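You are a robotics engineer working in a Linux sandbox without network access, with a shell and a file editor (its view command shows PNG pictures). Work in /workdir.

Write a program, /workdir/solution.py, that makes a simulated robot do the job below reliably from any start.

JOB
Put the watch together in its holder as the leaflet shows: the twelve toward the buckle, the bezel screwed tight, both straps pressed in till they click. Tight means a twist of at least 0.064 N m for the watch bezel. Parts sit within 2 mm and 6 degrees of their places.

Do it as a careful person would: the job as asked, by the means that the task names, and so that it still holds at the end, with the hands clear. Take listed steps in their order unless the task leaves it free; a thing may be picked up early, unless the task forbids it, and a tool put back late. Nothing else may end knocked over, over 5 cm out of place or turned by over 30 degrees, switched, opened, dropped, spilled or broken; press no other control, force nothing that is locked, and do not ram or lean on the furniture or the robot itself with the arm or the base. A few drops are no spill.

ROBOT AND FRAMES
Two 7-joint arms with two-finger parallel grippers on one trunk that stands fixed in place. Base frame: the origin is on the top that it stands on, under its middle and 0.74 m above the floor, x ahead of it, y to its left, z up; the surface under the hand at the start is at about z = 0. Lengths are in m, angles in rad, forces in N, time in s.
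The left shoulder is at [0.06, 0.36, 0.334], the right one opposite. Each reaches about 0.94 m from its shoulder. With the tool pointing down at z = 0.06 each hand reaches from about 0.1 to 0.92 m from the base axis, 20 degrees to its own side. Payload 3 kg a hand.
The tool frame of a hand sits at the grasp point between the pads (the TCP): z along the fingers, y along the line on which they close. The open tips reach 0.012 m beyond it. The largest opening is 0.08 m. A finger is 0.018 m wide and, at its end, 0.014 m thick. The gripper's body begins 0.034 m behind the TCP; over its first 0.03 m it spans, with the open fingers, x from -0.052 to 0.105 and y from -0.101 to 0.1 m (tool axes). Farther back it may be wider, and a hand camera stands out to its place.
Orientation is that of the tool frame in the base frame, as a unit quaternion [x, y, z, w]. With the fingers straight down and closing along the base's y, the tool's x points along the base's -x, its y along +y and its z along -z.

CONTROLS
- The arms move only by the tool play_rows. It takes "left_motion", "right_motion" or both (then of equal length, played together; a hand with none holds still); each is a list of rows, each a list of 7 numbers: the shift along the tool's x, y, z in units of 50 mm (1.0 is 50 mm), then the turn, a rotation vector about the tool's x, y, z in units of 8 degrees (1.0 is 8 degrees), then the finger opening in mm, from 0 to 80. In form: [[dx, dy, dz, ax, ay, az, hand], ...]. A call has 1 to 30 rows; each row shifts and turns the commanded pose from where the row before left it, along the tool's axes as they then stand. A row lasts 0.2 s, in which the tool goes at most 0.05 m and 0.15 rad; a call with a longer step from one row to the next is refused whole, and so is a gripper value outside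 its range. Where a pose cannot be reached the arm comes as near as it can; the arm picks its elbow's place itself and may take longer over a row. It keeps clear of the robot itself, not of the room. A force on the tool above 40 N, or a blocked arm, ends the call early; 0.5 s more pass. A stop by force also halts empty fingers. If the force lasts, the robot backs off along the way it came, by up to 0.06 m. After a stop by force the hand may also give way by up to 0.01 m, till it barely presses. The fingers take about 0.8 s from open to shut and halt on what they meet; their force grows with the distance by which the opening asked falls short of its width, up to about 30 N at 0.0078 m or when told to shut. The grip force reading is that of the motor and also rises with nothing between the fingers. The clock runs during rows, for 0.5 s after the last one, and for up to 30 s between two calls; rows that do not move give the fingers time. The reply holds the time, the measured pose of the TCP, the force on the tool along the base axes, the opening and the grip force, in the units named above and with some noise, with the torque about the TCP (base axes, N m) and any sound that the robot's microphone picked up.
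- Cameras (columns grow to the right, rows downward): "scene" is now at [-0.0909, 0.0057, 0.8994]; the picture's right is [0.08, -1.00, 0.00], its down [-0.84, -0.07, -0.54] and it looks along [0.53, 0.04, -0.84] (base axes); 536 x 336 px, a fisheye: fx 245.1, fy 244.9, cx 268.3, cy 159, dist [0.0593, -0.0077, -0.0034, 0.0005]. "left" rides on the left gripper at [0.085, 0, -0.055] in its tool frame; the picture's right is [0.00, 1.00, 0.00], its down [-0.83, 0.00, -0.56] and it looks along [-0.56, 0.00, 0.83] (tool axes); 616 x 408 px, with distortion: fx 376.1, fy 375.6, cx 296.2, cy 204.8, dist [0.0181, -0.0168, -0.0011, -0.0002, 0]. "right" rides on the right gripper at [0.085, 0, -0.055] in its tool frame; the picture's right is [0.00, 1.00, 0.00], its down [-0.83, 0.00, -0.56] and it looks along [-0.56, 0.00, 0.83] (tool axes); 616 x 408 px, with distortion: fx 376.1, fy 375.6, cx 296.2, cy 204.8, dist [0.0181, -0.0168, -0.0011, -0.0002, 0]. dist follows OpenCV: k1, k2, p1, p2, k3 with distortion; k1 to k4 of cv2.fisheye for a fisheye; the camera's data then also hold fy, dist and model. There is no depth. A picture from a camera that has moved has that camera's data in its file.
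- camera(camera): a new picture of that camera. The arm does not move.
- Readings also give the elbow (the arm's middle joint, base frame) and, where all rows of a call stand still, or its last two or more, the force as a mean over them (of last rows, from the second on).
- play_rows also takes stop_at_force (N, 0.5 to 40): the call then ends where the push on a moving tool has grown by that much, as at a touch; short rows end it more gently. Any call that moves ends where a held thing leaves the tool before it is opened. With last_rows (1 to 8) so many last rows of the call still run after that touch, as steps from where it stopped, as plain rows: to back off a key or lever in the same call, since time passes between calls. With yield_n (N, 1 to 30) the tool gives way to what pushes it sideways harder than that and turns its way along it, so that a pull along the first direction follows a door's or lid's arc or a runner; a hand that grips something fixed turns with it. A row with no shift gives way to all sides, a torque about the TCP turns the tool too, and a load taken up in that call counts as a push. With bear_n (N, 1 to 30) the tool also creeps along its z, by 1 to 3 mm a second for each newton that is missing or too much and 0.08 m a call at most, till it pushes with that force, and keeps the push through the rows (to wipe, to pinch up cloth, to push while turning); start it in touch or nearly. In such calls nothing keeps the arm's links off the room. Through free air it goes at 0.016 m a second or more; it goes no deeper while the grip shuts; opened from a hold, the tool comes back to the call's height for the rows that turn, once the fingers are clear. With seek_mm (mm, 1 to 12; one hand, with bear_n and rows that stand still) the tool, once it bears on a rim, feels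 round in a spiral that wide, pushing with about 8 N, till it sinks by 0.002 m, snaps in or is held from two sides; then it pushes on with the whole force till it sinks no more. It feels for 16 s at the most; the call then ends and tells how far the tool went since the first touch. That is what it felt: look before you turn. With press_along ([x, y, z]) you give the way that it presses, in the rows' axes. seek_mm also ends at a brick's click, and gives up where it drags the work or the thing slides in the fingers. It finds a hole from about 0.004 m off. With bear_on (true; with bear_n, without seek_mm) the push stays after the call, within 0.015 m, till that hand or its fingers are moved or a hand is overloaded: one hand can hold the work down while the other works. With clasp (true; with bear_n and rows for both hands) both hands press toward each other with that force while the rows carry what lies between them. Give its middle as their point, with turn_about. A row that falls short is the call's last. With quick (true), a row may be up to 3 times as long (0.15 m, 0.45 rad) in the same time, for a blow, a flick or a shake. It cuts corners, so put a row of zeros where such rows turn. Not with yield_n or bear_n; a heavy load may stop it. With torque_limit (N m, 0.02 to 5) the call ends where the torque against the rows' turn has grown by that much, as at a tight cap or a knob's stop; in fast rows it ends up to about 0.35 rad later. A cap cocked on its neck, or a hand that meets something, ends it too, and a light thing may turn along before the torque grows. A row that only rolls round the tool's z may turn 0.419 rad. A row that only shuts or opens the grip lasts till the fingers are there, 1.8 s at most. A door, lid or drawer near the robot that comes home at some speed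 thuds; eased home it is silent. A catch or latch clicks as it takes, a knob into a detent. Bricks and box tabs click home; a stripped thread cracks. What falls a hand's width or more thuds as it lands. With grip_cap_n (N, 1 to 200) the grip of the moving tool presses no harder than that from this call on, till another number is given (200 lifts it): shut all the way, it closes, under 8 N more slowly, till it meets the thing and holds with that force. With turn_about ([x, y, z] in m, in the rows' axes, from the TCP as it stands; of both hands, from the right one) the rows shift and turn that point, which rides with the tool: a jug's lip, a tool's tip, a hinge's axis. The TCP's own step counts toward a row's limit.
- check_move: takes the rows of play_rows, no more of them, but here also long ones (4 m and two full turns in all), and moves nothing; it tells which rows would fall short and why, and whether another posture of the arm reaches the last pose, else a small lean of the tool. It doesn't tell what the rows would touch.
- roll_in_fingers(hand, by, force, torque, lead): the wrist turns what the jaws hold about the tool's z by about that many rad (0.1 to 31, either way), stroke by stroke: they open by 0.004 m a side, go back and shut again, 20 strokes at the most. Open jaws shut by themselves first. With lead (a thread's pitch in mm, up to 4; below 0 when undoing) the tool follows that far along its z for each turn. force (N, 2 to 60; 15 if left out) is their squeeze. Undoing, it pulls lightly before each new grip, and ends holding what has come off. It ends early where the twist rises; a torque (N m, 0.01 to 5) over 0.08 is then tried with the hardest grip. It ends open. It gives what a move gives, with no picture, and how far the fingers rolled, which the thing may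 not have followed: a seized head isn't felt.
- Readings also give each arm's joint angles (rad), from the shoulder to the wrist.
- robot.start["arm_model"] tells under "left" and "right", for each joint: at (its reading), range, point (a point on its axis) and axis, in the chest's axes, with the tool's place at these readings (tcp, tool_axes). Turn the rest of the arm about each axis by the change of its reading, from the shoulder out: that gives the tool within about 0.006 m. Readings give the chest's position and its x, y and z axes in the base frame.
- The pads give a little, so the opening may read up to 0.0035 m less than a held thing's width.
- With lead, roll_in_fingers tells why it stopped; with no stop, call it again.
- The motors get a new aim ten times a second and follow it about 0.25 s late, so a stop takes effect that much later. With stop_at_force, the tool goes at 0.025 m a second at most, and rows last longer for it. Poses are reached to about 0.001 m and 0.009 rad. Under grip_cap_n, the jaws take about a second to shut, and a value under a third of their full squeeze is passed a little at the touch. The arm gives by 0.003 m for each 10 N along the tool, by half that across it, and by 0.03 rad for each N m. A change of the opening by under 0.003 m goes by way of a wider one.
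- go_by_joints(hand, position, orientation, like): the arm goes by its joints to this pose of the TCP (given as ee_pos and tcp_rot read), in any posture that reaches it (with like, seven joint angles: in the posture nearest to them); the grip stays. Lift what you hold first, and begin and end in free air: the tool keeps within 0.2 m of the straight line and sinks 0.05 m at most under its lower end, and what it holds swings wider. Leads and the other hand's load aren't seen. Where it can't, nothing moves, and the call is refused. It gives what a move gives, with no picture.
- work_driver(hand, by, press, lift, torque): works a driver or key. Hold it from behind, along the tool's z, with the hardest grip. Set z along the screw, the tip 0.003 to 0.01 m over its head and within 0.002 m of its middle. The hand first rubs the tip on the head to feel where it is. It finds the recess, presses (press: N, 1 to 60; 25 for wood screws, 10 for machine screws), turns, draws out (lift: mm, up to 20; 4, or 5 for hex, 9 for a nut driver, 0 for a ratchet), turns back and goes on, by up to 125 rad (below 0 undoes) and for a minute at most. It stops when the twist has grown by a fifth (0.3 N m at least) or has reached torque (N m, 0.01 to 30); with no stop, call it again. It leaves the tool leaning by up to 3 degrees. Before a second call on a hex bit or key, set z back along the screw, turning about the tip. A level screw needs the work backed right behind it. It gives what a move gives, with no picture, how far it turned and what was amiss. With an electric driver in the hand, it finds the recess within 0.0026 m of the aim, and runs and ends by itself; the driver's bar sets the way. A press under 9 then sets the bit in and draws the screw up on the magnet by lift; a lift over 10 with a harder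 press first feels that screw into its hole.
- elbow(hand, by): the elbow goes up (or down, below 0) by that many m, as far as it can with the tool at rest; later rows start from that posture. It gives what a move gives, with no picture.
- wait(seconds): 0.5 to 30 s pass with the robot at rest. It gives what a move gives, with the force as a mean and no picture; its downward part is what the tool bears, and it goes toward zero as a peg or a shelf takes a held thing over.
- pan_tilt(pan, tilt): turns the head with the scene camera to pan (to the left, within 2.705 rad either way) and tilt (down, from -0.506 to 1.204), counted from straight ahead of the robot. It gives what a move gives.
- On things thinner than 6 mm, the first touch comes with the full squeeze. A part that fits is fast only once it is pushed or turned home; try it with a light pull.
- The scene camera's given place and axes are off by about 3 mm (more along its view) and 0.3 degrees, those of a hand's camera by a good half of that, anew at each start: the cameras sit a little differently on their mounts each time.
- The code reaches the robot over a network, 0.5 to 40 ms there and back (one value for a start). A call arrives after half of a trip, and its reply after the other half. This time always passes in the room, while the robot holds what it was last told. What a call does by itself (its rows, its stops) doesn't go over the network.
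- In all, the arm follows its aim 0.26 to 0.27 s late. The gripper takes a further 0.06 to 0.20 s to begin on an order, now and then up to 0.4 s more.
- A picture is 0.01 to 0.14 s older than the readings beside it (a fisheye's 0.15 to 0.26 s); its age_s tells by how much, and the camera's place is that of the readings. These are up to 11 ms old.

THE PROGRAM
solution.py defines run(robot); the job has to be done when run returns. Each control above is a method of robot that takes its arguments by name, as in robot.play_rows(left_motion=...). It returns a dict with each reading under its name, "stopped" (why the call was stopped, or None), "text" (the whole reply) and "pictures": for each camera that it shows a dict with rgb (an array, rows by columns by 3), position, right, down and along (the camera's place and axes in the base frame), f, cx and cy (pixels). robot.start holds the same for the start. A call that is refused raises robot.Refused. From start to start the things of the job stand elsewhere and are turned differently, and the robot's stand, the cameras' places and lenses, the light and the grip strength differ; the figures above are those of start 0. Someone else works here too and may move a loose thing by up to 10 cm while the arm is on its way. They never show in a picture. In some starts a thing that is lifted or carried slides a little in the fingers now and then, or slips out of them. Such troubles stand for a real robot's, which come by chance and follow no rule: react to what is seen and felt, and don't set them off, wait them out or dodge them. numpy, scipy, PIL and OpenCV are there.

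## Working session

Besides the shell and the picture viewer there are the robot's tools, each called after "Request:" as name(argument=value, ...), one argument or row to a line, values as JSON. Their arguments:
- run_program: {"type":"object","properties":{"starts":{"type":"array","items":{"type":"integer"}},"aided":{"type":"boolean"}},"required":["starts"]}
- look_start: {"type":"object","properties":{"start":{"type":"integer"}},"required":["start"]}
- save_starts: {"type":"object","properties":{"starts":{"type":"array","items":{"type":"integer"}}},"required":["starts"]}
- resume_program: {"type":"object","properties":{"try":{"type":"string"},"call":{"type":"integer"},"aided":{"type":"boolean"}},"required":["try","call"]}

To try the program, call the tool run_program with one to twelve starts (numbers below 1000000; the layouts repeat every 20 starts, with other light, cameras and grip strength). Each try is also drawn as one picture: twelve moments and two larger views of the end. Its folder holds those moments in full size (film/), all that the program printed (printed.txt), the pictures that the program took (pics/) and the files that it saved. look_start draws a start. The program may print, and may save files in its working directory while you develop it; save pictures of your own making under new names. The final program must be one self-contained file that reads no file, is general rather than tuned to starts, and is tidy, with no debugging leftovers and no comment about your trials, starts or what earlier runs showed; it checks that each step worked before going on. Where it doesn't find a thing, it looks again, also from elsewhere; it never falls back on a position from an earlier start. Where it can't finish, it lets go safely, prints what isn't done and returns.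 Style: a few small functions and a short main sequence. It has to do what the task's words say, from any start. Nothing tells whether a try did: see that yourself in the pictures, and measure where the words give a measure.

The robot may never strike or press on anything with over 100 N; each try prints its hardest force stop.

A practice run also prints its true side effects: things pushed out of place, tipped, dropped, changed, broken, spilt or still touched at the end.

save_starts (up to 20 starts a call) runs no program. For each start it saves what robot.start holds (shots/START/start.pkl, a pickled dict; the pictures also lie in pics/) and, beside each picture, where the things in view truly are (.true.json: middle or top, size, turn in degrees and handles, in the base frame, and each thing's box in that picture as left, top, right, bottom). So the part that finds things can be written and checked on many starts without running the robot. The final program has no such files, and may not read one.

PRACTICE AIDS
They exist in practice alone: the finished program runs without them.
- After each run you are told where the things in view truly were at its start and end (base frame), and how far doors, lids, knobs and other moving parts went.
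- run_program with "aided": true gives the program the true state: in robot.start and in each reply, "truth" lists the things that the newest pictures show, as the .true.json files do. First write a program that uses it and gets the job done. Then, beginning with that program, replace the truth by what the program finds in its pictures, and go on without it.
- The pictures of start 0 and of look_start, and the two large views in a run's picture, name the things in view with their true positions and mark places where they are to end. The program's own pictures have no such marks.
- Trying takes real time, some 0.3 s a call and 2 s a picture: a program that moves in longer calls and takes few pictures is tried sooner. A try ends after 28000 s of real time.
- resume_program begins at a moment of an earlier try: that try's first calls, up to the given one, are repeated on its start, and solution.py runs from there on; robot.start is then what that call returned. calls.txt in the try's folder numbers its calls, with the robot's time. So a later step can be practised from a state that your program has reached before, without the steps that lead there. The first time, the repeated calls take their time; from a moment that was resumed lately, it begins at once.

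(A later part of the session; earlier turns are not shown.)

```bash
cd /workdir; ls; cat build.sh; wc -l src/*; cat src/a_head.py src/b_parts.py src/c_view.py
```

```text
build.sh
dev
pics
runs
shots
solution.py
src
start0
#!/bin/sh
cd /workdir
cat src/*.py > solution.py
[ "$1" = final ] || cat dev/harness.py >> solution.py
python -c "import ast;ast.parse(open('solution.py').read())" && wc -l solution.py
   90 src/a_head.py
   95 src/b_parts.py
  122 src/c_view.py
  133 src/d_arm.py
  171 src/e_bench.py
  280 src/f_steps.py
   76 src/g_main.py
  967 total
"""Assembles the watch in its holder: spacer, movement, dial rim, glass, bezel, then both straps."""
from contextlib import contextmanager
from copy import copy
from dataclasses import dataclass
from functools import cache
from heapq import heappop, heappush
from typing import Callable

import cv2
import numpy as np
from scipy.fft import fft2, ifft2
from scipy.spatial import cKDTree
from scipy.spatial.transform import Rotation

MM = 0.001
DEG = np.pi / 180
UP = np.array([0.0, 0.0, 1.0])
TIP = 12 * MM                                   # the fingertips reach this far beyond the TCP
CLEAR = 0.09                                    # at this height of the TCP the hand passes over everything on the board
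HOVER = 0.076                                   # parts are carried just high enough to show the case beneath them
ROOM = 0.33                                     # nearer to its shoulder an arm folds up and moves less truly
GOOD = 0.65                                     # an outline that scores more is taken as recognised
TIGHT = 0.12                                    # N m on the bezel, well over the 0.064 asked for
STATIONS = np.array([(0.06, 0.0, 0.25), (0.02, 0.12, 0.25), (0.02, -0.12, 0.25), (-0.03, 0.0, 0.3)])   # from the board's middle


class Trouble(Exception):
    """A step cannot go on as planned."""


# ---------------------------------------------------------------- poses (4 x 4 matrices)

def pose(x=0.0, y=0.0, z=0.0, turn=(0.0, 0.0, 0.0)):
    matrix = np.eye(4)
    matrix[:3, :3] = Rotation.from_rotvec(turn).as_matrix()
    matrix[:3, 3] = x, y, z
    return matrix


def spin(angle):
    return pose(turn=angle * UP)


FLIP = pose(turn=(0.0, np.pi, 0.0))             # turns a frame with z up into a tool pointing down
inverse = np.linalg.inv


def place(frame):
    return frame[:3, 3]


def carried(points, frames):
    """Points given in a frame, or in each of a stack of frames, as seen from outside it."""
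    return points @ np.swapaxes(frames[..., :3, :3], -1, -2) + frames[..., None, :3, 3]


def apart(one, other):
    return np.linalg.norm(place(one)[:2] - place(other)[:2])


def split(frame):
    """The tilt (a level rotation vector) and the yaw of a frame whose z points more or less up."""
    axis = np.cross(UP, frame[:3, 2])
    tilt = axis * np.arccos(np.clip(frame[2, 2], -1, 1)) / max(np.linalg.norm(axis), 1e-9)
    level = pose(turn=-tilt) @ frame
    return tilt, np.arctan2(level[1, 0], level[0, 0])


def level(frame):
    return pose(*place(frame)) @ spin(split(frame)[1])


def slant(frame):
    return np.linalg.norm(split(frame)[0])


def tool_at(point, yaw, tilt=(0.0, 0.0, 0.0)):
    return pose(*point, turn=tilt) @ spin(yaw) @ FLIP


def at_height(frame, z):
    return pose(z=z - frame[2, 3]) @ frame


def raised(frame, millimetres):
    return pose(z=millimetres * MM) @ frame


def wrap(angle):
    return (angle + np.pi) % (2 * np.pi) - np.pi


# ---------------------------------------------------------------- what the things look like
# An outline is a table of edge points: place, outward normal, height of the wall below it, and the colour
# contrast (inside less outside) that marks it. Lengths are written in mm.

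LIGHT = np.array([1.0, 1.0, 1.0])
PALE = np.array([5.0, 1.0, 1.0])
BLUE = np.array([-4.0, -2.0, 6.0])
PINK = np.array([6.0, -6.0, 0.0])
COPPER = np.array([10.0, -2.0, -5.0])
LEATHER = np.array([8.0, -6.0, 0.0])
GREEN = np.array([-13.0, 11.0, 0.0])
GLASSY = np.array([-6.0, -6.0, 16.0])


def edge_table(points, normals, wall, contrast):
    count = len(points)
    normals = np.broadcast_to(normals / np.linalg.norm(normals, axis=-1, keepdims=True), (count, 3))
    return np.column_stack([points * MM, normals, np.full(count, wall * MM), np.tile(contrast, (count, 1))])


def circle(radius, centre, contrast, wall=0.0, hole=False, arc=(0, 360), count=48):
    angles = (arc[0] + (arc[1] - arc[0]) * (np.arange(count) + 0.5) / count) * DEG
    outward = np.column_stack([np.cos(angles), np.sin(angles), np.zeros(count)])
    return edge_table(centre + radius * outward, -outward if hole else outward, wall, contrast)


def line(start, end, outward, contrast, wall=0.0, count=8):
    return edge_table(np.linspace(start, end, count), np.array(outward), wall, contrast)


def flat_top(x, y, z):
    xs, ys = (np.linspace(low, high, int((high - low) / 4) + 1) for low, high in (x, y))
    return MM * np.array([(u, v, z) for u in xs for v in ys])


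def round_top(radius):
    return np.vstack([circle(ring, (0, 0, 0), LIGHT, count=int(2 * ring))[:, :3] for ring in np.arange(radius, 0, -4)])


def mirrored(*edges, axis=1):
    edges = np.vstack(edges)
    image = edges.copy()
    image[:, [axis, axis + 3]] *= -1
    return np.vstack([edges, image])


# In the tool frame.
OPEN_PADS = mirrored(line((8.2, 41.5, 10.8), (8.2, 48, 10.8), (0, 0, 1), -LIGHT, count=10),
                     line((8.2, 49.55, -3.5), (8.2, 49.55, 9), (0, 1, 0), -LIGHT, count=16),
                     line((7.2, 48.3, -4.7), (-2.8, 48.3, -4.7), (0, 1, 0), -LIGHT, count=12))
FINGER_HULL = MM * np.array([(10, -0.5, 12), (10, 15, 12), (-10, -0.5, 12), (-10, -0.5, -6), (13, 30, -22), (-12, 12, -22)])
BODY = MM * np.array([(-52, -30, -34), (-52, 30, -34), (105, 0, -34), (0, -100, -34), (0, 100, -34)])

# Around the middle of the board.
LEAFLET = (0.54, 128)                           # it stands no nearer than this: mm ahead for each mm up, and at its foot
MAT = mirrored(mirrored(line((5, 103, 0), (195, 103, 0), (0, 1, 0), GREEN, count=20),
                        line((203, 5, 0), (203, 95, 0), (1, 0, 0), GREEN, count=10)), axis=0)

# In the case's frame: the middle of its mouth, x toward the twelve, the crown at -y.
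LUGS = mirrored(mirrored(line((23, 14, -7), (29.5, 14, -7), (0, 1, 0), LIGHT),
                         line((30.1, 11.8, -6), (30.1, 13, -6), (1, 0, 0), LIGHT, wall=0.8, count=2),
                         line((29, 1, -9.9), (29, 9, -9.9), (1, 0, 0), LIGHT, wall=1.7, count=4)), axis=0)
PEGS = mirrored(mirrored(circle(2.7, (19.8, 17.7, -7), LIGHT, arc=(0, 180), count=5)), axis=0)
CROWN = mirrored(line((0.5, -27, -7.3), (2.2, -27, -7.3), (0, -1, 0), LIGHT, count=4),
                 line((3.2, -25, -7.3), (3.2, -26.3, -7.3), (1, 0, 0), LIGHT, count=2), axis=0)
CASE = np.vstack([LUGS, PEGS, CROWN])
HEAD = circle(23, (0, 0, 2), LIGHT)[:, :3]      # the bezel's top, which hides some of the above
FLOOR = -33 * MM                                # the mat
HOLDER = np.vstack([flat_top((-31, 32), (-23, 25), -12), flat_top((-123, 99), (-6.5, 6.5), -10),
                    CASE[:, :3], round_top(21)])
BOARD_EDGE = np.vstack([flat_top((x, x), (-56, 156), -33) for x in (-206, 206)] + [flat_top((-206, 206), (y, y), -33) for y in (-56, 156)])
CLEARINGS = [pose(x * MM, 82 * MM, FLOOR) for x in (-50, 50)]       # the widest bare spots of the mat

# In each part's own frame: the middle of its underside; for a strap, under its rolled end with x along it.
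SPACER = np.vstack([circle(18.1, (0, 0, 3.5), PALE, wall=3.5), circle(14, (0, 0, 3.5), PALE, wall=3.5, hole=True)])
FLOWER = np.vstack([circle(3.7, (-8, 0, 4.7), PINK, count=24)]
                   + [circle(1.6, (x, y, 4.8), -LIGHT, count=6) for x, y in ((-8.9, 5.3), (-8.6, -5.4), (-4.4, -4.3))])
DIAL = np.vstack([circle(18.2, (0, 0, 4.7), PALE, wall=1.2, count=40), FLOWER])
RIM = np.vstack([circle(18.1, (0, 0, 1.5), BLUE, wall=1.8), circle(15.6, (0, 0, 1.5), BLUE, wall=1.8, hole=True)])
GLASS = circle(18, (0, 0, 1.6), GLASSY, wall=2.2, count=72)
BEZEL = np.vstack([circle(23.2, (0, 0, 7), COPPER, wall=7), circle(17, (0, 0, 7), COPPER, wall=3, hole=True)])
STRAP_ROOT = mirrored(line((0.35, 1, 3.6), (0.35, 9, 3.6), (-1, 0, 0), LEATHER, wall=2.8, count=6),
                      line((5, 10.9, 2.5), (50, 9.85, 2.5), (0, 1, 0), LEATHER, wall=2.5, count=16))
BUCKLE_STRAP = np.vstack([STRAP_ROOT, mirrored(line((74.2, 2.5, 2.7), (74.2, 8, 2.7), (1, 0, 0), LEATHER, count=5),
                                               line((77, 9.1, 1.5), (86, 9.1, 1.5), (0, -1, 0), LIGHT, count=5),
                                               line((77, 11.8, 1.5), (86, 11.8, 1.5), (0, 1, 0), LIGHT, count=5),
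                                               line((89.3, 2, 1.5), (89.3, 8, 1.5), (1, 0, 0), LIGHT, count=3))])
LONG_STRAP = np.vstack([STRAP_ROOT, mirrored(line((76, 9.5, 2.6), (94, 9.15, 2.6), (0, 1, 0), LEATHER, wall=2.5, count=10),
                                             line((96.5, 8.7, 2.5), (104.5, 3.6, 2.5), (2, 3, 0), LEATHER, wall=2.5))])

# What shows of the spacer and the dial against the copper, once they are in the case.
SPACER_INSET = circle(14, (0, 0, 3.5), 1.5 * BLUE, wall=4, hole=True)
DIAL_INSET = np.vstack([circle(17.5, (0, 0, 5.3), 1.5 * BLUE, count=24), FLOWER])


# ---------------------------------------------------------------- seeing

class View:
    """A picture with its camera; colours are kept as logarithms, so that contrasts do not depend on the light."""

    def __init__(self, picture):
        self.picture = picture
        self.frame = np.eye(4)
        self.frame[:3] = np.column_stack([picture[key] for key in ('right', 'down', 'along', 'position')])
        self.colour = np.log(cv2.GaussianBlur(picture['rgb'].astype(np.float32), (0, 0), 0.7) + 8)
        self.clear = np.ones(self.colour.shape[:2], np.float32)

    def pixels(self, points):
        x, y, z = np.moveaxis((points - place(self.frame)) @ self.frame[:3, :3], -1, 0)
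        x, y, k = x / np.maximum(z, MM), y / np.maximum(z, MM), self.picture['dist']
        square = x * x + y * y
        if self.picture['model'] == 'fisheye':
            angle = np.arctan(np.sqrt(square))
            gain = angle * np.polyval([*k[3::-1], 1], angle ** 2) / np.sqrt(square + 1e-12)
            x, y = x * gain, y * gain
        else:
            gain = np.polyval([k[4], k[1], k[0], 1], np.minimum(square, 2))
            x, y = (x * gain + 2 * k[2] * x * y + k[3] * (square + 2 * x * x),
                    y * gain + 2 * k[3] * x * y + k[2] * (square + 2 * y * y))
        u, v = self.picture['f'] * x + self.picture['cx'], self.picture['fy'] * y + self.picture['cy']
        return np.stack([u, v], -1).astype(np.float32)

    def sample(self, points):
        return cv2.remap(self.colour, self.pixels(points), None, cv2.INTER_LINEAR, borderMode=cv2.BORDER_REPLICATE)

    def sees(self, points):
        return cv2.remap(self.clear, self.pixels(points), None, cv2.INTER_LINEAR, borderValue=0) > 0.99

    def seen_from(self, frame):
        """The same picture, taken by a camera at another frame."""
        view = copy(self)
        view.frame = frame
        return view

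    def without(self, points):
        """The same picture, blind to all that lies within the hull of these points."""
        view = copy(self)
        view.clear = cv2.fillConvexPoly(self.clear.copy(), cv2.convexHull(self.pixels(points).astype(np.int32)), 0)
        return view

    def agreement(self, edges, frames, reach):
        """For each frame, how well each edge point shows its contrast (-1 to 1); the first frame decides which are in view."""
        points, normals, wall, contrast = edges[:, :3], edges[:, 3:6], edges[:, 6], edges[:, 7:]
        camera = place(inverse(frames[0]) @ self.frame)
        feet = points - np.outer(wall * (np.sum((camera - points) * normals, axis=1) > 0), UP)
        shown = self.sees(carried(points, frames[:1]))[0]
        if not shown.any():
            return np.zeros((len(frames), 0))
        reach = max(reach, np.linalg.norm(camera) / self.picture['f'])
        inside, outside = (self.sample(carried(spots[shown], frames)) for spots in (points - reach * normals, feet + reach * normals))
        return np.tanh(np.sum((inside - outside) * contrast[shown], axis=-1))

    def slopes(self, ground, contrast):
        """Over a level grid of points, the way a contrast rises (as complex numbers); strong and weak edges count nearly alike."""
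        tone = cv2.GaussianBlur(self.sample(ground) @ np.float32(contrast), (0, 0), 0.7)
        slope = 2.5 * (np.gradient(tone, axis=0) + 1j * np.gradient(tone, axis=1))
        return slope / np.hypot(1, np.abs(slope)) * self.sees(ground)


def score(edges, views, frames, reach=0.8 * MM):
    found = np.hstack([view.agreement(edges, frames, reach) for view in views])
    return found.sum(axis=1) / max(found.shape[1], 0.6 * len(edges))


def within(shift, turn):
    return np.r_[np.broadcast_to(shift, 3) * MM, np.broadcast_to(turn, 3) * DEG]


def fit(edges, views, guess, spread, pivot=None, rounds=30, count=240):
    """The frame near the guess at which the edges match the views best, and its score.

    It evolves a cloud of trial frames; spread is the guess's uncertainty along and about the pivot's axes."""
    pivot = guess @ pose(*edges[:, :3].mean(axis=0)) if pivot is None else pivot
    random = np.random.default_rng(0)
    mean, cloud = np.zeros(6), np.eye(6)

    def frames(trials):
        moves = np.tile(np.eye(4), (len(trials), 1, 1))
        moves[:, :3, 3] = trials[:, :3] * spread[:3]
        moves[:, :3, :3] = Rotation.from_rotvec(trials[:, 3:] * spread[3:]).as_matrix()
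        return pivot @ moves @ (inverse(pivot) @ guess)

    for reach in np.geomspace(1.5 * MM, 0.3 * MM, rounds):
        trials = np.vstack([mean, random.multivariate_normal(mean, cloud, count)])
        merit = score(edges, views, frames(trials), reach) - 0.003 * np.sum(trials ** 2, axis=1)
        best = trials[np.argsort(-merit)[:count // 10]]
        cloud = 0.5 * cloud + 0.5 * (best - mean).T @ (best - mean) / len(best)
        mean = best.mean(axis=0)
    return frames(mean[None])[0], score(edges, views, frames(mean[None]))[0]


def stencil(edges, yaw, shape, cell):
    """The inward normals (as complex numbers) of an outline turned by yaw, drawn around the corner of a grid."""
    points, normals = ((edges[:, first] + 1j * edges[:, first + 1]) * np.exp(1j * yaw) for first in (0, 3))
    image = np.zeros(shape, np.complex64)
    np.add.at(image, (np.rint(points.real / cell).astype(int), np.rint(points.imag / cell).astype(int)), -normals)
    return image


def candidates(edges, views, centre, yaws, cell=1.5 * MM, count=5):
    """The level frames around the centre at which the outline matches the views best."""
    steps = np.arange(-200, 200) * cell
    grounds = [np.stack(np.broadcast_arrays(centre[0] + steps[:, None], centre[1] + steps, height), -1)
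               for height in np.arange(2, 48, 6) * MM]
    groups = [edges[(edges[:, 7:] == contrast).all(axis=1)] for contrast in np.unique(edges[:, 7:], axis=0)]
    slopes = [fft2([sum(view.slopes(ground, group[0, 7:]) for view in views) for ground in grounds]) for group in groups]
    match = np.array([ifft2(sum(slope * fft2(stencil(group, yaw, slope.shape[1:], cell)).conj()
                                for slope, group in zip(slopes, groups))).real.copy() for yaw in yaws])
    best, frames = match.max(axis=(0, 1)), []
    for _ in range(count):
        i, j = np.unravel_index(best.argmax(), best.shape)
        turn, level = np.unravel_index(match[:, :, i, j].argmax(), match.shape[:2])
        frames.append(pose(*grounds[level][i, j] - edges[:, 2].mean() * UP) @ spin(yaws[turn]))
        best[max(i - 10, 0):i + 10, max(j - 10, 0):j + 10] = 0
    return frames
```

```bash
cd /workdir; cat src/d_arm.py src/e_bench.py
```

```text
# ---------------------------------------------------------------- the arms

class Arm:
    def __init__(self, robot, side):
        self.robot, self.side = robot, side
        self.sign = 1 if side == 'right' else -1
        self.shoulder = np.array([0.06, -0.36 * self.sign])
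        self.reply = robot.start
        self.width = 80.0               # mm, the opening asked for
        self.load = None                # the part that it carries
        self.clicks = 0                 # heard so far
        self.mount, self.trust = None, -1.0
        self.calibrate(View(robot.start['pictures'][side]))

    def read(self, name):
        return self.reply[f'{self.side}_{name}']

    def tool(self):
        return pose(*self.read('ee_pos'), turn=Rotation.from_quat(self.read('tcp_rot')).as_rotvec())

    def calibrate(self, view):
        """Finds how the camera sits on the hand, from where it sees the wide open fingers."""
        tool, quality = fit(OPEN_PADS, [view], self.tool(), within(2.5, 0.2), pivot=self.tool(), rounds=40)
        if quality > self.trust:
            self.mount, self.trust = inverse(tool) @ view.frame, quality

    def look(self):
        view = View(self.robot.camera(camera=self.side)['pictures'][self.side])
        if self.trust < 0.85 and self.width == 80:
            self.calibrate(view)
        finger = FINGER_HULL + [0, self.read('opening') / 2, 0]
        return view.seen_from(self.mount).without(finger).without(finger * [1, -1, 1]).seen_from(self.tool() @ self.mount)

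    def room(self, route):
        return min(ROOM, *(np.linalg.norm(place(tool)[:2] - self.shoulder) for tool in route))

    def bearing(self, point):
        dx, dy = point[:2] - self.shoulder
        return np.arctan2(dy, dx)

    def state(self, tool):
        """Place, tilt and yaw of a tool pose, the yaw counted within the travel of the wrist."""
        tilt, yaw = split(tool @ FLIP)
        middle = self.sign * 125 * DEG
        return np.r_[place(tool), tilt, middle + wrap(yaw - middle)]

    def strain(self, tool):
        """How far the wrist is from its easiest turn."""
        return abs(self.state(tool)[6] - self.sign * 90 * DEG)

    def rows(self, goals, step, turn=0.12):
        rows, here = [], self.tool()
        for goal in goals:
            start, end = self.state(here), self.state(goal)
            change = end - start
            count = max(np.linalg.norm(change[:3]) / step, np.linalg.norm(change[3:]) / turn, 1)
            for state in np.linspace(start, end, int(np.ceil(count)) + 1)[1:]:
                there = tool_at(state[:3], state[6], state[3:6])
                move = inverse(here) @ there
                roll = Rotation.from_matrix(move[:3, :3]).as_rotvec()
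                rows.append(np.r_[place(move) / (50 * MM), roll / (8 * DEG), self.width].tolist())
                here = there
        return rows

    def reaches(self, *goals):
        rows = self.rows(goals, step=0.15, turn=0.6)
        return 'every row is in reach' in self.robot.check_move(**{f'{self.side}_motion': rows})['text']

    def play(self, rows, rest=1, **options):
        """Plays the rows and some still ones; tells why they were stopped, if they were."""
        rows = rows + [[0.0] * 6 + [self.width]] * rest
        for first in range(0, len(rows), 30):
            self.reply = self.robot.play_rows(**{f'{self.side}_motion': rows[first:first + 30]}, **options)
            self.clicks += 'snap' in str(self.reply.get('heard'))
            if self.reply['stopped']:
                break
        if self.load and ('left the tool' in str(self.reply['stopped']) or self.read('opening') < 10 * MM):
            self.let_go()
            raise Trouble('it slipped out of the fingers')
        return self.reply['stopped']

    def move(self, *goals, step=0.04):
        stopped = self.play(self.rows(goals, min(step, 0.015) if self.load else step))
        if stopped or np.linalg.norm(place(self.tool()) - place(goals[-1])) > 12 * MM:
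            raise Trouble(f'the {self.side} hand did not get where it should ({stopped})')

    def feel(self, goal, force=3.0, step=3 * MM):
        """Goes slowly to the goal; tells whether something was touched on the way."""
        return bool(self.play(self.rows([goal], step), stop_at_force=force))

    def settle(self, goal, tolerance, tries=12):
        """Small corrections till the TCP is within so many mm of the goal along each of its axes."""
        for _ in range(tries):
            error = place(inverse(self.tool()) @ goal)
            off = np.abs(error) > np.multiply(tolerance, MM)
            if not off.any():
                break
            shift = off * np.sign(error) * np.maximum(0.7 * np.abs(error), 0.3 * MM)
            self.move(self.tool() @ pose(*shift))

    def rise(self, height=CLEAR):
        if self.tool()[2, 3] < height - 5 * MM:
            self.move(at_height(self.tool(), height), step=0.015)

    def grip(self, width, rest=1, **options):
        self.width = float(width)
        self.play([], rest, **options)

    def let_go(self):
        part, self.load = self.load, None
        part.frame = self.tool() @ part.held
        self.grip(part.width + 12)

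    def swing(self, tool, like):
        self.reply = self.robot.go_by_joints(
            hand=self.side, position=place(tool).tolist(),
            orientation=Rotation.from_matrix(tool[:3, :3]).as_quat().tolist(), like=[float(q) for q in like])
        if self.reply['stopped']:
            raise Trouble(f'the {self.side} arm was stopped ({self.reply["stopped"]})')

    def park(self, facing=None):
        """Up and out of the way, with the narrow side of the shoulder toward the given point."""
        if self.tool()[2, 3] < 0.3:
            self.play(self.rows([at_height(self.tool(), 0.36)], step=0.04))
        turn = 0.0 if facing is None else self.sign * self.bearing(facing)
        self.swing(tool_at((0.40, -0.42 * self.sign, 0.58), 0.0), [turn, -0.6, -turn, 2.0, 0.0, 1.7, 0.0])

    def come(self, point):
        """From the parking place to high above the point."""
        turn = self.sign * self.bearing(point)
        self.swing(tool_at((*point[:2], 0.34), self.sign * 90 * DEG), [turn, -0.2, 0.0, 2.3, 0.0, 1.0, turn - 90 * DEG])


# ---------------------------------------------------------------- finding things

@dataclass(eq=False)
class Thing:
    name: str
    outline: np.ndarray
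    stand: np.ndarray = None            # the top of what it lies on at first
    inset: np.ndarray = None            # what shows of it in its seat
    seat: np.ndarray = None             # its place in the case's frame
    mount: Callable = None              # puts it there from the hand
    check: Callable = None              # tells whether it is there
    mend: Callable = None               # sets it right without lifting it ...
    leeway: float = 0.0                 # ... if it lies within so many mm of its seat
    round: bool = False                 # it looks the same however it is turned
    grips: tuple = ((0, 0, -4),)        # where the fingertips may hold it, the best first: mm in its own frame
    width: float = 36.0                 # mm between the fingers
    squeeze: float = 12.0               # N
    turns: tuple = tuple(range(0, 360, 15))     # of the hand on it, degrees
    frame: np.ndarray = None            # where it was last
    home: np.ndarray = None             # where it was seen first, in the case's frame
    held: np.ndarray = None             # how it lies in the tool's frame
    fast: bool = False                  # it was felt to be screwed or clicked home

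    def points(self, frame):
        return carried(self.outline[:, :3], frame)

    def shows(self, view, leeway):
        """Whether one view bears out that the thing still is where it was, within so many mm."""
        frame, quality = fit(self.outline, [view], self.frame, within((1, 1, 0), (0, 0, 0 if self.round else 1)), rounds=16)
        return quality > 0.4 and apart(frame, self.frame) < leeway * MM


class Bench:
    """The board with the case and the loose parts, one arm at work and the other one parked."""

    def __init__(self, robot, parts):
        self.robot, self.parts = robot, parts
        self.arm, self.idle = Arm(robot, 'right'), Arm(robot, 'left')
        self.case = Thing('case', CASE)
        self.middle = None
        self.views = []                 # the latest pictures
        self.bumps = []                 # points at which the fingertips met something unforeseen

    def seat(self, part):
        return self.case.frame @ part.seat

    def obstacles(self, part):
        """Points on top of all that may be in the way of the fingers: the holder, the stands and the other parts."""
        stands = [carried(other.stand, self.case.frame @ other.home) for other in self.parts if other.home is not None]
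        others = [other.points(other.frame) for other in self.parts if other is not part and other.frame is not None]
        return np.vstack([carried(np.vstack([HOLDER, BOARD_EDGE]), self.case.frame), *stands, *others, *self.bumps])

    def find_board(self):
        for pan, tilt in ((0.15, 1.15), (-0.3, 1.0), (0.6, 1.0), (0.0, 0.7)):
            self.robot.pan_tilt(pan=pan, tilt=tilt)
            views = [View(self.robot.camera(camera='scene')['pictures']['scene'])]
            frame = candidates(MAT, views, (0.35, 0.0), np.arange(0, 180, 10) * DEG, cell=4 * MM)[0]
            if score(MAT, views, frame[None], reach=6 * MM)[0] > 0.3:
                self.middle = place(at_height(frame, 0.0))
                return
        raise Trouble('the board is not in sight')

    def prepare(self):
        """Parks the arms, finds the board and takes stock of what lies on it."""
        self.arm.park()
        self.idle.park()
        self.find_board()
        self.arm.come(self.middle + STATIONS[0])
        views = self.survey(STATIONS[0])
        self.case.frame = next(iter(self.search(self.case, views, tilt=8)), None)
        near = self.view_case()
        self.case.frame = max(self.case.frame, self.case.frame @ spin(np.pi), key=lambda frame: score(CROWN, near, frame[None])[0])
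        for part in sorted(self.parts, key=lambda part: part.outline is GLASS):
            for frame in self.search(part, views, tilt=8)[:1]:
                part.frame, part.home = frame, inverse(self.case.frame) @ frame

    def choose(self, routes):
        """The first of routes(arm), lists of tool poses, that an arm can follow. The arms change over if the idle one does better."""
        arms = [self.arm] if self.arm.load else [self.arm, self.idle]
        for arm in sorted(arms, key=lambda arm: -arm.room(routes(arm)[0])):
            options = routes(arm)
            if arm is self.idle:
                self.arm.park(facing=self.middle)
                self.arm, self.idle = self.idle, self.arm
                arm.come(self.middle + STATIONS[0])
            if arm.reaches(*options[0]):
                return options[0]
            self.idle.park(facing=place(options[0][0]))
            for route in options:
                if arm.reaches(*route):
                    return route
        raise Trouble('it is out of reach')

    def pictures(self, routes):
        self.arm.rise()
        self.views = []
        for tool in self.choose(routes):
            self.arm.move(tool)
            self.views.append(self.arm.look())
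        return self.views

    def survey(self, station):
        """Two views from above that take in the whole board."""
        self.arm.rise(0.2)
        return self.pictures(lambda arm: [[tool_at(self.middle + station, arm.sign * yaw * DEG) @ pose(y=y) for y in (-0.06, 0.06)]
                                          for yaw in (180, 135, 90)])

    def close_up(self, thing, frame):
        """Two near views of a thing, with the hand clear of the leaflet behind the board and whatever it holds kept level."""
        x, y, z = np.minimum(thing.points(frame).mean(axis=0), (1, 1, 0.04))

        def routes(arm):
            attitude = pose(*-place(arm.tool())) @ arm.tool() if arm.load else tool_at((0, 0, 0), arm.sign * 90 * DEG)
            centres = [pose(min(x + out, self.middle[0] + 0.025), y, z) @ spin(arm.sign * turn * DEG) @ attitude
                       for turn in (0, 45, -45, 90, -90) for out in (0.0, 0.03, 0.06)]
            return [[at_height(centre @ pose(-0.02, side, z - CLEAR), CLEAR) for side in (-0.05, 0.05)] for centre in centres]
        return self.pictures(routes)

    def search(self, thing, views, tilt=25):
        """Where the thing may be, the best match first. The case's mouth looks like a ring and any pale disc like the glass."""
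        taken = [self.case.frame] if thing.mend else []
        if thing.outline is GLASS:
            taken += [self.case.frame @ part.home for part in self.parts if part is not thing and part.home is not None]
        yaws = [split(self.case.frame)[1]] if thing.round else np.arange(0, 360, 10) * DEG
        if thing is self.case and thing.frame is not None:
            yaws = split(thing.frame)[1] + np.arange(-60, 61, 10) * DEG
        pitch = tilt if np.ptp(thing.outline[:, 0]) < 50 * MM else 6        # a long thing may roll, but hardly stands on end
        spread = within((3, 3, 5), (tilt, pitch, 0 if thing.round else 7))
        fits = [fit(thing.outline, views, guess, spread, rounds=12 + tilt // 2, count=160)
                for guess in candidates(thing.outline, views, self.middle, yaws, count=8)]
        return [frame for frame, quality in sorted(fits, key=lambda found: -found[1])
                if quality > 0.35 and all(apart(frame, other) > max(thing.leeway, 4) * MM for other in taken)]

    def confirm(self, thing, guess):
        """Looks closely whether the thing is there, and if so notes its exact frame."""
        views = self.close_up(thing, guess)
        upright = thing is self.case
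        if upright:
            guess = level(guess)
            views = [view.without(carried(HEAD, guess)) for view in views]
        for shift, turn in ((2.5, 4), (7, 15)):
            tilt = 0 if upright else turn
            frame, quality = fit(thing.outline, views, guess, within(shift, (tilt, tilt, 0 if thing.round else turn)))
            if quality > GOOD:
                thing.frame = frame
                return True
        return False

    def guesses(self, thing):
        """Where to look for a thing: where it was, then round about there, then from one station after the other."""
        if thing.frame is not None:
            yield thing.frame
            yield from self.search(thing, self.views)[:2]
        for station in STATIONS:
            yield from self.search(thing, self.survey(station))[:2]

    def locate(self, thing):
        tried = []
        for guess in self.guesses(thing):
            if all(np.linalg.norm(place(guess) - place(other)) > 5 * MM for other in tried):
                tried.append(guess)
                if self.confirm(thing, guess):
                    return True
        return False

    def view_case(self):
        if not self.locate(self.case):
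            raise Trouble('the case is not in sight')
        return self.views
```

```bash
cd /workdir; cat src/f_steps.py src/g_main.py; ls dev runs | head -150; cat dev/go.sh
```

```text
# ---------------------------------------------------------------- picking up and carrying

def tips_at(tool, height):
    """The tool moved up or down till the lowest corner of its fingertips is at this height."""
    lowest = carried(np.array([(9 * MM, 0, TIP), (-9 * MM, 0, TIP)]), tool)[:, 2].min()
    return pose(z=height - lowest) @ tool


def clash(bench, tool, opening, obstacles):
    """By how many mm the open fingers would reach into the obstacles, or the gripper's body among them or into the leaflet."""
    x, y, z = carried(obstacles, inverse(tool)).T / MM
    under = (np.abs(x) < 10.5) & (np.abs(np.abs(y) - opening / 2 - 7) < 8.5)
    ahead, _, above = (carried(BODY, tool) - bench.middle).T / MM
    return max(0, *(TIP / MM - z[under]), *(30 - above), *(ahead - np.polyval(LEAFLET, above)))


def grasps(bench, part, frame, obstacles):
    """Tool poses that take the part as it lies at this frame, each after its rank; the first figure tells how badly it fits (0 is well).

    The fingers point down and close level. On a stand they may lean away from the leaflet; for a slanting part they reach deeper."""
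    bottom = carried(part.outline[:, :3] * (1, 1, 0), frame)[:, 2].min()
    floor = min(bottom, bench.case.frame[2, 3] + FLOOR)
    ways = []
    for choice, grip in enumerate(part.grips):
        for turn in part.turns:
            hold = frame @ pose(*np.multiply(grip, MM), turn=turn * DEG * UP)
            tips = raised(level(hold), -5 * np.sin(slant(frame)))
            tips = at_height(tips, max(tips[2, 3], floor - 1 * MM)) @ FLIP
            for lean in (0, 5, 10) if bottom > floor + 8 * MM else (0,):
                tool = tips @ pose(turn=(-np.sign(tips[0, 1]) * lean * DEG, 0, 0)) @ pose(z=-TIP)
                flaws = round(abs(hold[2, 1]) / 0.5) + round(clash(bench, tool, part.width + 14, obstacles) / 5)
                ways.append(((flaws, choice, lean), tool))
    return ways


def misfit(bench, part, frame, obstacles):
    return min(rank[0] for rank, _ in grasps(bench, part, frame, obstacles))


def grasp_routes(bench, arm, part):
    """Ways to take a part to its seat, the best first."""
    ways = []
    for rank, pick in grasps(bench, part, part.frame, bench.obstacles(part)):
        put = bench.seat(part) @ inverse(level(part.frame)) @ pick
        ways.append(((*rank, arm.strain(pick) + arm.strain(put)),
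                     [at_height(pick, HOVER), pick, at_height(pick, HOVER), at_height(put, HOVER), put]))
    return [route for _, route in sorted(ways, key=lambda way: way[0])]


def close_on(arm, part):
    arm.grip(0, grip_cap_n=part.squeeze)
    if not -3 < arm.read('opening') / MM - part.width < 5:
        arm.grip(part.width + 14)
        part.frame = None
        raise Trouble('the fingers did not close on it')


def pick_up(bench, part):
    over, grasp = bench.choose(lambda arm: grasp_routes(bench, arm, part))[:2]
    arm = bench.arm
    arm.width = part.width + 14
    arm.move(over)
    if not part.shows(arm.look(), leeway=2.5):
        raise Trouble('it is no longer there')
    if arm.feel(grasp):
        if arm.tool()[2, 3] > grasp[2, 3] + 7 * MM:
            bench.bumps.append(carried(MM * np.array([(0, side * (arm.width / 2 + 7), 12) for side in (-1, 1)]), arm.tool()))
            raise Trouble('something is in the way of the fingers')
        grasp = at_height(grasp, arm.tool()[2, 3] + 0.5 * MM)
    arm.settle(grasp, (1.0, 0.5, 0.7))
    close_on(arm, part)
    held = inverse(arm.tool()) @ part.frame
    part.held, arm.load = pose(y=-carried(np.array([(place(inverse(held))[0], 0, MM)]), held)[0, 1]) @ held, part
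    if arm.feel(raised(arm.tool(), 10), force=5):
        arm.let_go()
        raise Trouble('it is caught on something')


def aim(bench, part):
    """Carries the part over its seat; gives the tool pose that seats it, from a fresh look at the case and at the part in the fingers."""
    arm = bench.arm
    arm.rise(HOVER)
    arm.move(at_height(bench.seat(part) @ inverse(part.held), HOVER))
    views = [arm.look()]
    if not bench.case.shows(views[0].without(part.points(arm.tool() @ part.held)).without(carried(HEAD, bench.case.frame)), leeway=1.2):
        views = bench.view_case()
    views = [view.seen_from(arm.mount) for view in views]
    spread = within((2.5, 0.5, 2.5), (1.5, 6, 0 if part.round else 2))
    held, quality = fit(part.outline, views, part.held, spread, pivot=pose(z=0.8 * TIP))
    if quality > max(0.5, score(part.outline, views, part.held[None])[0] + 0.1):
        part.held = held
    return bench.seat(part) @ inverse(part.held)


def approach(arm, tool, tolerance, tries=12):
    arm.move(at_height(tool, max(HOVER, tool[2, 3] + 6 * MM)), raised(tool, 6), step=0.02)
    arm.settle(raised(tool, 6), 1.2)
    arm.move(tool, step=2 * MM)
    arm.settle(tool, tolerance, tries)


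def lay_down(arm, frame):
    """Lowers the held part to this frame, or till it touches, and lets it go."""
    tool = frame @ inverse(arm.load.held)
    arm.rise(HOVER)
    arm.move(at_height(tool, HOVER))
    arm.settle(at_height(tool, HOVER), 1.2)
    arm.feel(tool, force=2.5, step=2 * MM)
    arm.let_go()


# ---------------------------------------------------------------- parts that have fallen

def lay_flat(bench, part):
    """Sets a part that hangs aslant in the fingers on a bare spot, where it comes to lie flat."""
    arm, obstacles = bench.arm, cKDTree(bench.obstacles(part)[:, :2])
    spots = [bench.case.frame @ spot for spot in CLEARINGS]
    spot = min(spots, key=lambda spot: (obstacles.query(place(spot)[:2])[0] < 30 * MM, apart(spot, arm.tool())))
    lay_down(arm, tips_at(pose(*place(spot) - place(arm.tool())) @ arm.tool(), spot[2, 3] + 1 * MM) @ part.held)
    part.frame = at_height(level(part.frame), spot[2, 3])


def way_out(bench, part, pad):
    """The shortest chain of small shifts that brings the part, and the pad on it, past the obstacles to where it can be grasped."""
    flat, obstacles = level(part.frame), bench.obstacles(part)
    core = np.vstack([carried(part.outline[:, :3] - 4 * MM * part.outline[:, 3:6], flat), pad])
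    tree = cKDTree(obstacles[obstacles[:, 2] > part.points(part.frame)[:, 2].mean() + 1 * MM, :2])
    queue, seen = [(0, [(0, 0)])], set()

    def shift(cell):
        return pose(*flat[:3, :2] @ cell * 5 * MM)

    def scrape(cell):
        return np.sum(tree.query(carried(core, shift(cell))[:, :2])[0] < 3 * MM)

    @cache
    def open_at(cell):
        return misfit(bench, part, shift(cell) @ flat, obstacles) == 0

    while queue and len(seen) < 2000:
        cost, path = heappop(queue)
        x, y = path[-1]
        if (x, y) not in seen and shift((x, y))[0, 3] < 8 * MM:          # never on toward the leaflet
            seen.add((x, y))
            if len(path) > 4 and not scrape((x, y)) and all(open_at((x + i, y + j)) for i, j in ((0, 0), (3, 0), (-3, 0), (0, 1), (0, -1))):
                return [shift(cell) for cell in path]
            for cell in ((x + 1, y), (x - 1, y), (x, y + 1), (x, y - 1)):
                heappush(queue, (cost + 1 + 2 * scrape(cell), path + [cell]))
    raise Trouble('it is hemmed in')


def drag(bench, part):
    """Draws a part that the fingers cannot get round into the open, under their shut tips."""
    obstacles, floor = bench.obstacles(part), bench.case.frame[2, 3] + FLOOR
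    middle = at_height(level(part.frame @ pose(*part.outline[:, :3].mean(axis=0))), floor)
    tools = [middle @ pose(y=side * MM) @ spin(turn * DEG) @ FLIP @ pose(z=-TIP) for side in (0, 5, -5, 9, -9) for turn in (90, 270, 0, 180)]
    tools.sort(key=lambda tool: round(clash(bench, tool, 0, obstacles) / 4))
    over, low = bench.choose(lambda arm: [[at_height(tool, HOVER), tool] for tool in tools if arm.strain(tool) < 120 * DEG])
    arm, shifts = bench.arm, way_out(bench, part, carried(flat_top((-8, 8), (-13, 13), 0), low))
    arm.width = 0.0
    arm.move(over)
    arm.settle(over, 1.0)
    arm.feel(raised(low, -8), force=2.5, step=2 * MM)
    arm.play(arm.rows([shift @ arm.tool() for shift in shifts], step=2.6 * MM), bear_n=3)
    part.frame = shifts[-1] @ level(part.frame)


# ---------------------------------------------------------------- the parts that lie loose in the case

def drop_in(bench, part):
    """The fingers do not fit into the case, so they let the part go just over its mouth."""
    low = tips_at(aim(bench, part), bench.case.frame[2, 3] + 1.5 * MM)
    approach(bench.arm, raised(low, 3), (0.8, 0.8, 1.5))
    if not bench.arm.feel(low, step=1.5 * MM):
        bench.arm.settle(low, (0.8, 0.8, 1.0))
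    bench.arm.let_go()


def over_case(bench, yaw, millimetres):
    return tips_at(tool_at(place(bench.case.frame), yaw * DEG), bench.case.frame[2, 3] + millimetres * MM)


def nudge(bench, part):
    """Draws the fingertips together just over the mouth, to push in a part that hangs on its edge."""
    bench.view_case()
    arm = bench.arm
    for yaw in (45, 135):
        tool = over_case(bench, arm.sign * yaw, 1.2)
        arm.width = 72.0
        approach(arm, raised(tool, 10), 1.0)
        if not arm.feel(tool, step=1.5 * MM):
            arm.settle(tool, (1.0, 1.0, 0.4))
        arm.grip(36, grip_cap_n=3)
        arm.grip(50)
        arm.rise()


def looks_seated(bench, part):
    views = bench.view_case()
    frame, quality = fit(part.inset, views, bench.seat(part), within(0.7, (0, 0, 0 if part.round else 3)))
    error = inverse(bench.seat(part)) @ frame
    return quality > GOOD and np.linalg.norm(place(error)) < 2 * MM and abs(split(error)[1]) < 4 * DEG


def feels_seated(bench, part):
    """The glass hardly shows, so the shut fingers feel whether its top is level with the mouth."""
    bench.view_case()
    arm = bench.arm
    arm.width = 0.0
    flush = over_case(bench, arm.sign * 90, 0)
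    approach(arm, raised(flush, 7), 1.0)
    arm.feel(raised(flush, -3), force=2.5, step=1 * MM)
    top = arm.tool()[2, 3] - flush[2, 3]
    arm.rise()
    arm.grip(60)
    return -0.9 * MM < top < 1.7 * MM


# ---------------------------------------------------------------- the bezel and the straps

def screw_on(bench, part):
    arm, tool = bench.arm, aim(bench, part)
    approach(arm, raised(tool, 7), (0.4, 0.4, 1.0), tries=25)
    arm.play([], rest=10, bear_n=4)
    if arm.tool()[2, 3] > raised(tool, 4.5)[2, 3]:
        raise Trouble('it does not go onto the thread')
    arm.let_go()
    tighten(bench, part)


def tighten(bench, part):
    """Turns the bezel clockwise till two strokes have met the twist. The light grip slides before the thread can strip."""
    bench.arm.rise(HOVER)
    start, end = bench.choose(lambda arm: [[over_case(bench, arm.sign * middle + yaw, -1) for yaw in (70, -70)] for middle in (90, 120, 150)])
    arm, stops = bench.arm, 0
    arm.width = part.width + 14
    approach(arm, raised(start, 8), 1.0)
    for _ in range(12):
        arm.move(start)
        arm.settle(start, (0.5, 0.4, 0.8))
        close_on(arm, part)
        stroke = arm.rows([pose(*place(arm.tool()) - place(end)) @ end], step=MM)
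        if 'torque' in str(arm.play(stroke, torque_limit=TIGHT, bear_n=2)):
            stops += 1
            arm.play(arm.rows([arm.tool() @ spin(15 * DEG)], step=MM, turn=0.06))       # a stop lets the wrist spring back a little
        arm.grip(part.width + 14)
        if stops == 2:
            part.fast = True
            return
    raise Trouble('it does not get tight')


def press_in(bench, part):
    """Presses the rolled end down between the lugs till it clicks. That takes a square hold, so a strap is first laid on its bar."""
    arm, seat = bench.arm, bench.seat(part)
    square = slant(FLIP @ part.held) < 4 * DEG and abs(place(inverse(part.held))[0] / MM - part.grips[0][0]) < 4
    if apart(part.frame, seat) > 25 * MM or not square:
        return lay_down(arm, seat @ pose(x=12 * MM))
    tool, clicks = seat @ inverse(part.held), arm.clicks
    try:
        arm.grip(0, grip_cap_n=25)
        arm.move(raised(tool, 5.5), step=2 * MM)
        arm.settle(raised(tool, 5.5), (0.5, 0.3, 0.7), tries=25)
        arm.feel(raised(tool, -3), force=5, step=1.5 * MM)
        if arm.clicks == clicks:
            arm.play([], rest=3, bear_n=6, seek_mm=3)
    finally:
        part.fast = arm.clicks > clicks
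    arm.let_go()


def is_tight(bench, part):
    return part.fast and looks_seated(bench, part)


def is_clicked(bench, part):
    frame, quality = fit(part.outline, bench.view_case(), bench.seat(part), within(1.0, 2))
    return part.fast and quality > 0.5 and apart(frame, bench.seat(part)) < 4 * MM


# ---------------------------------------------------------------- the job

def watch_parts():
    """The parts in the order of the leaflet."""
    loose = dict(mount=drop_in, mend=nudge, leeway=12)
    strap = dict(mount=press_in, check=is_clicked, grips=[(x, 0, -2) for x in (24, 40, 10, 68, 83, 2)], width=20, turns=(0, 180))
    lugs = pose(25 * MM, 0, -10 * MM)
    return [
        Thing('spacer ring', SPACER, round_top(16), SPACER_INSET, pose(z=-9 * MM), check=looks_seated, round=True, **loose),
        Thing('movement', DIAL, round_top(11), DIAL_INSET, pose(z=-9 * MM), check=looks_seated, grips=[(0, 0, 1)], **loose),
        Thing('dial rim', RIM, round_top(16.5), RIM, pose(z=-4 * MM), check=looks_seated, round=True, **loose),
        Thing('glass', GLASS, round_top(11), None, pose(z=-2 * MM), check=feels_seated, round=True, **loose),
        Thing('bezel', BEZEL, round_top(22), BEZEL, pose(z=-5 * MM), screw_on, is_tight, tighten, leeway=1.5, round=True, grips=[(0, 0, 3.3)], width=47),
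        Thing('buckle strap', BUCKLE_STRAP, flat_top((4, 60), (-6, 6), 0), None, lugs, **strap),
        Thing('long strap', LONG_STRAP, flat_top((6, 97), (-6, 6), 0), None, spin(np.pi) @ lugs, **strap)]


def attempt(bench, part):
    """One go at a part from wherever it is: in the hand, nearly in its seat, or somewhere on the board."""
    def nearly_seated():
        return part.frame is not None and apart(part.frame, bench.seat(part)) < part.leeway * MM

    if not bench.arm.load:
        if nearly_seated() or not bench.locate(part) or nearly_seated():
            part.frame = None
            if part.mend is None:
                raise Trouble('it is not in sight')
            return part.mend(bench, part)
        if misfit(bench, part, part.frame, bench.obstacles(part)) > (2 if part.mend else 0):
            return drag(bench, part)
        pick_up(bench, part)
        if part.mend and slant(part.frame) > 8 * DEG:
            return lay_flat(bench, part)
    part.mount(bench, part)


@contextmanager
def noted(part):
    try:
        yield
    except Trouble as trouble:
        print(f'{part.name}: {trouble}')


def assemble(bench, part):
    for _ in range(20):
        with noted(part):
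            if not part.fast:
                attempt(bench, part)
        with noted(part):
            bench.arm.rise(HOVER)
            if not bench.arm.load and part.check(bench, part):
                part.frame = bench.seat(part)
                return
    raise Trouble(f'the {part.name} could not be fitted')


def run(robot):
    parts = watch_parts()
    bench, undone = Bench(robot, parts), list(parts)
    try:
        bench.prepare()
        while undone:
            assemble(bench, undone[0])
            undone.pop(0)
        print('The watch is together.')
    except (Trouble, robot.Refused) as trouble:
        print(f'Stopped: {trouble}. Not done: {", ".join(part.name for part in undone)}.')
    try:
        if bench.arm.load:
            lay_down(bench.arm, bench.arm.load.frame)
        bench.arm.park()
    except (Trouble, robot.Refused) as trouble:
        print(f'The hand could not be drawn back: {trouble}.')
dev:
drops.py
exp_drop.py
exp_go.py
exp_hover.py
exp_resume.py
exp_roll.py
exp_seek.py
fix0R.npy
geo.py
go.sh
harness.py
ld.py
lib0.py
lib1.py
mk.py
o1.txt
presses.py
pv.py
set.pkl
src_v1
src_v2
stands.py
straps.py
sub.py
t1.py
t10.py
t11.py
t12.py
t13.py
t14.py
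t15.py
t16.py
t17.py
t18.py
t19.py
t2.py
t20.py
t21.py
t22.py
t23.py
t3.py
t30.py
t31.py
t4.py
t5.py
t6.py
t7.py
t8.py
t9.py
wide.py

runs:
002_start1
003_start0
004_start0
005_start0
006_start0
007_start0
008_start8
009_start8
010_start8
011_start8
012_start8
013_start8
014_start8
015_start8
016_start8
017_start8
018_start8
019_start8
020_start0
021_start4
022_start20
022_start24
022_start34
022_start43
022_start51
022_start66
022_start79
022_start90
023_start100
023_start28
024_start100
025_start108
025_start120
026_start29
026_start30
026_start31
026_start35
027_start33
027_start44
028_start33
029_start0
030_start21
030_start22
031_start21
031_start22
031_start23
031_start25
032_start25
033_start25
034_start4
034_start6
034_start7
034_start8
035_start8
036_start8
037_start10
037_start11
037_start12
037_start14
037_start15
037_start16
037_start17
037_start18
037_start19
037_start9
038_start11
039_start17
040_start11
041_start17
042_start17
#!/bin/sh
cd /workdir; ./build.sh; (cat dev/exp_resume.py; echo "_FIRST, _LAST = $1, $2"; cat dev/exp_go.py) >> solution.py
```

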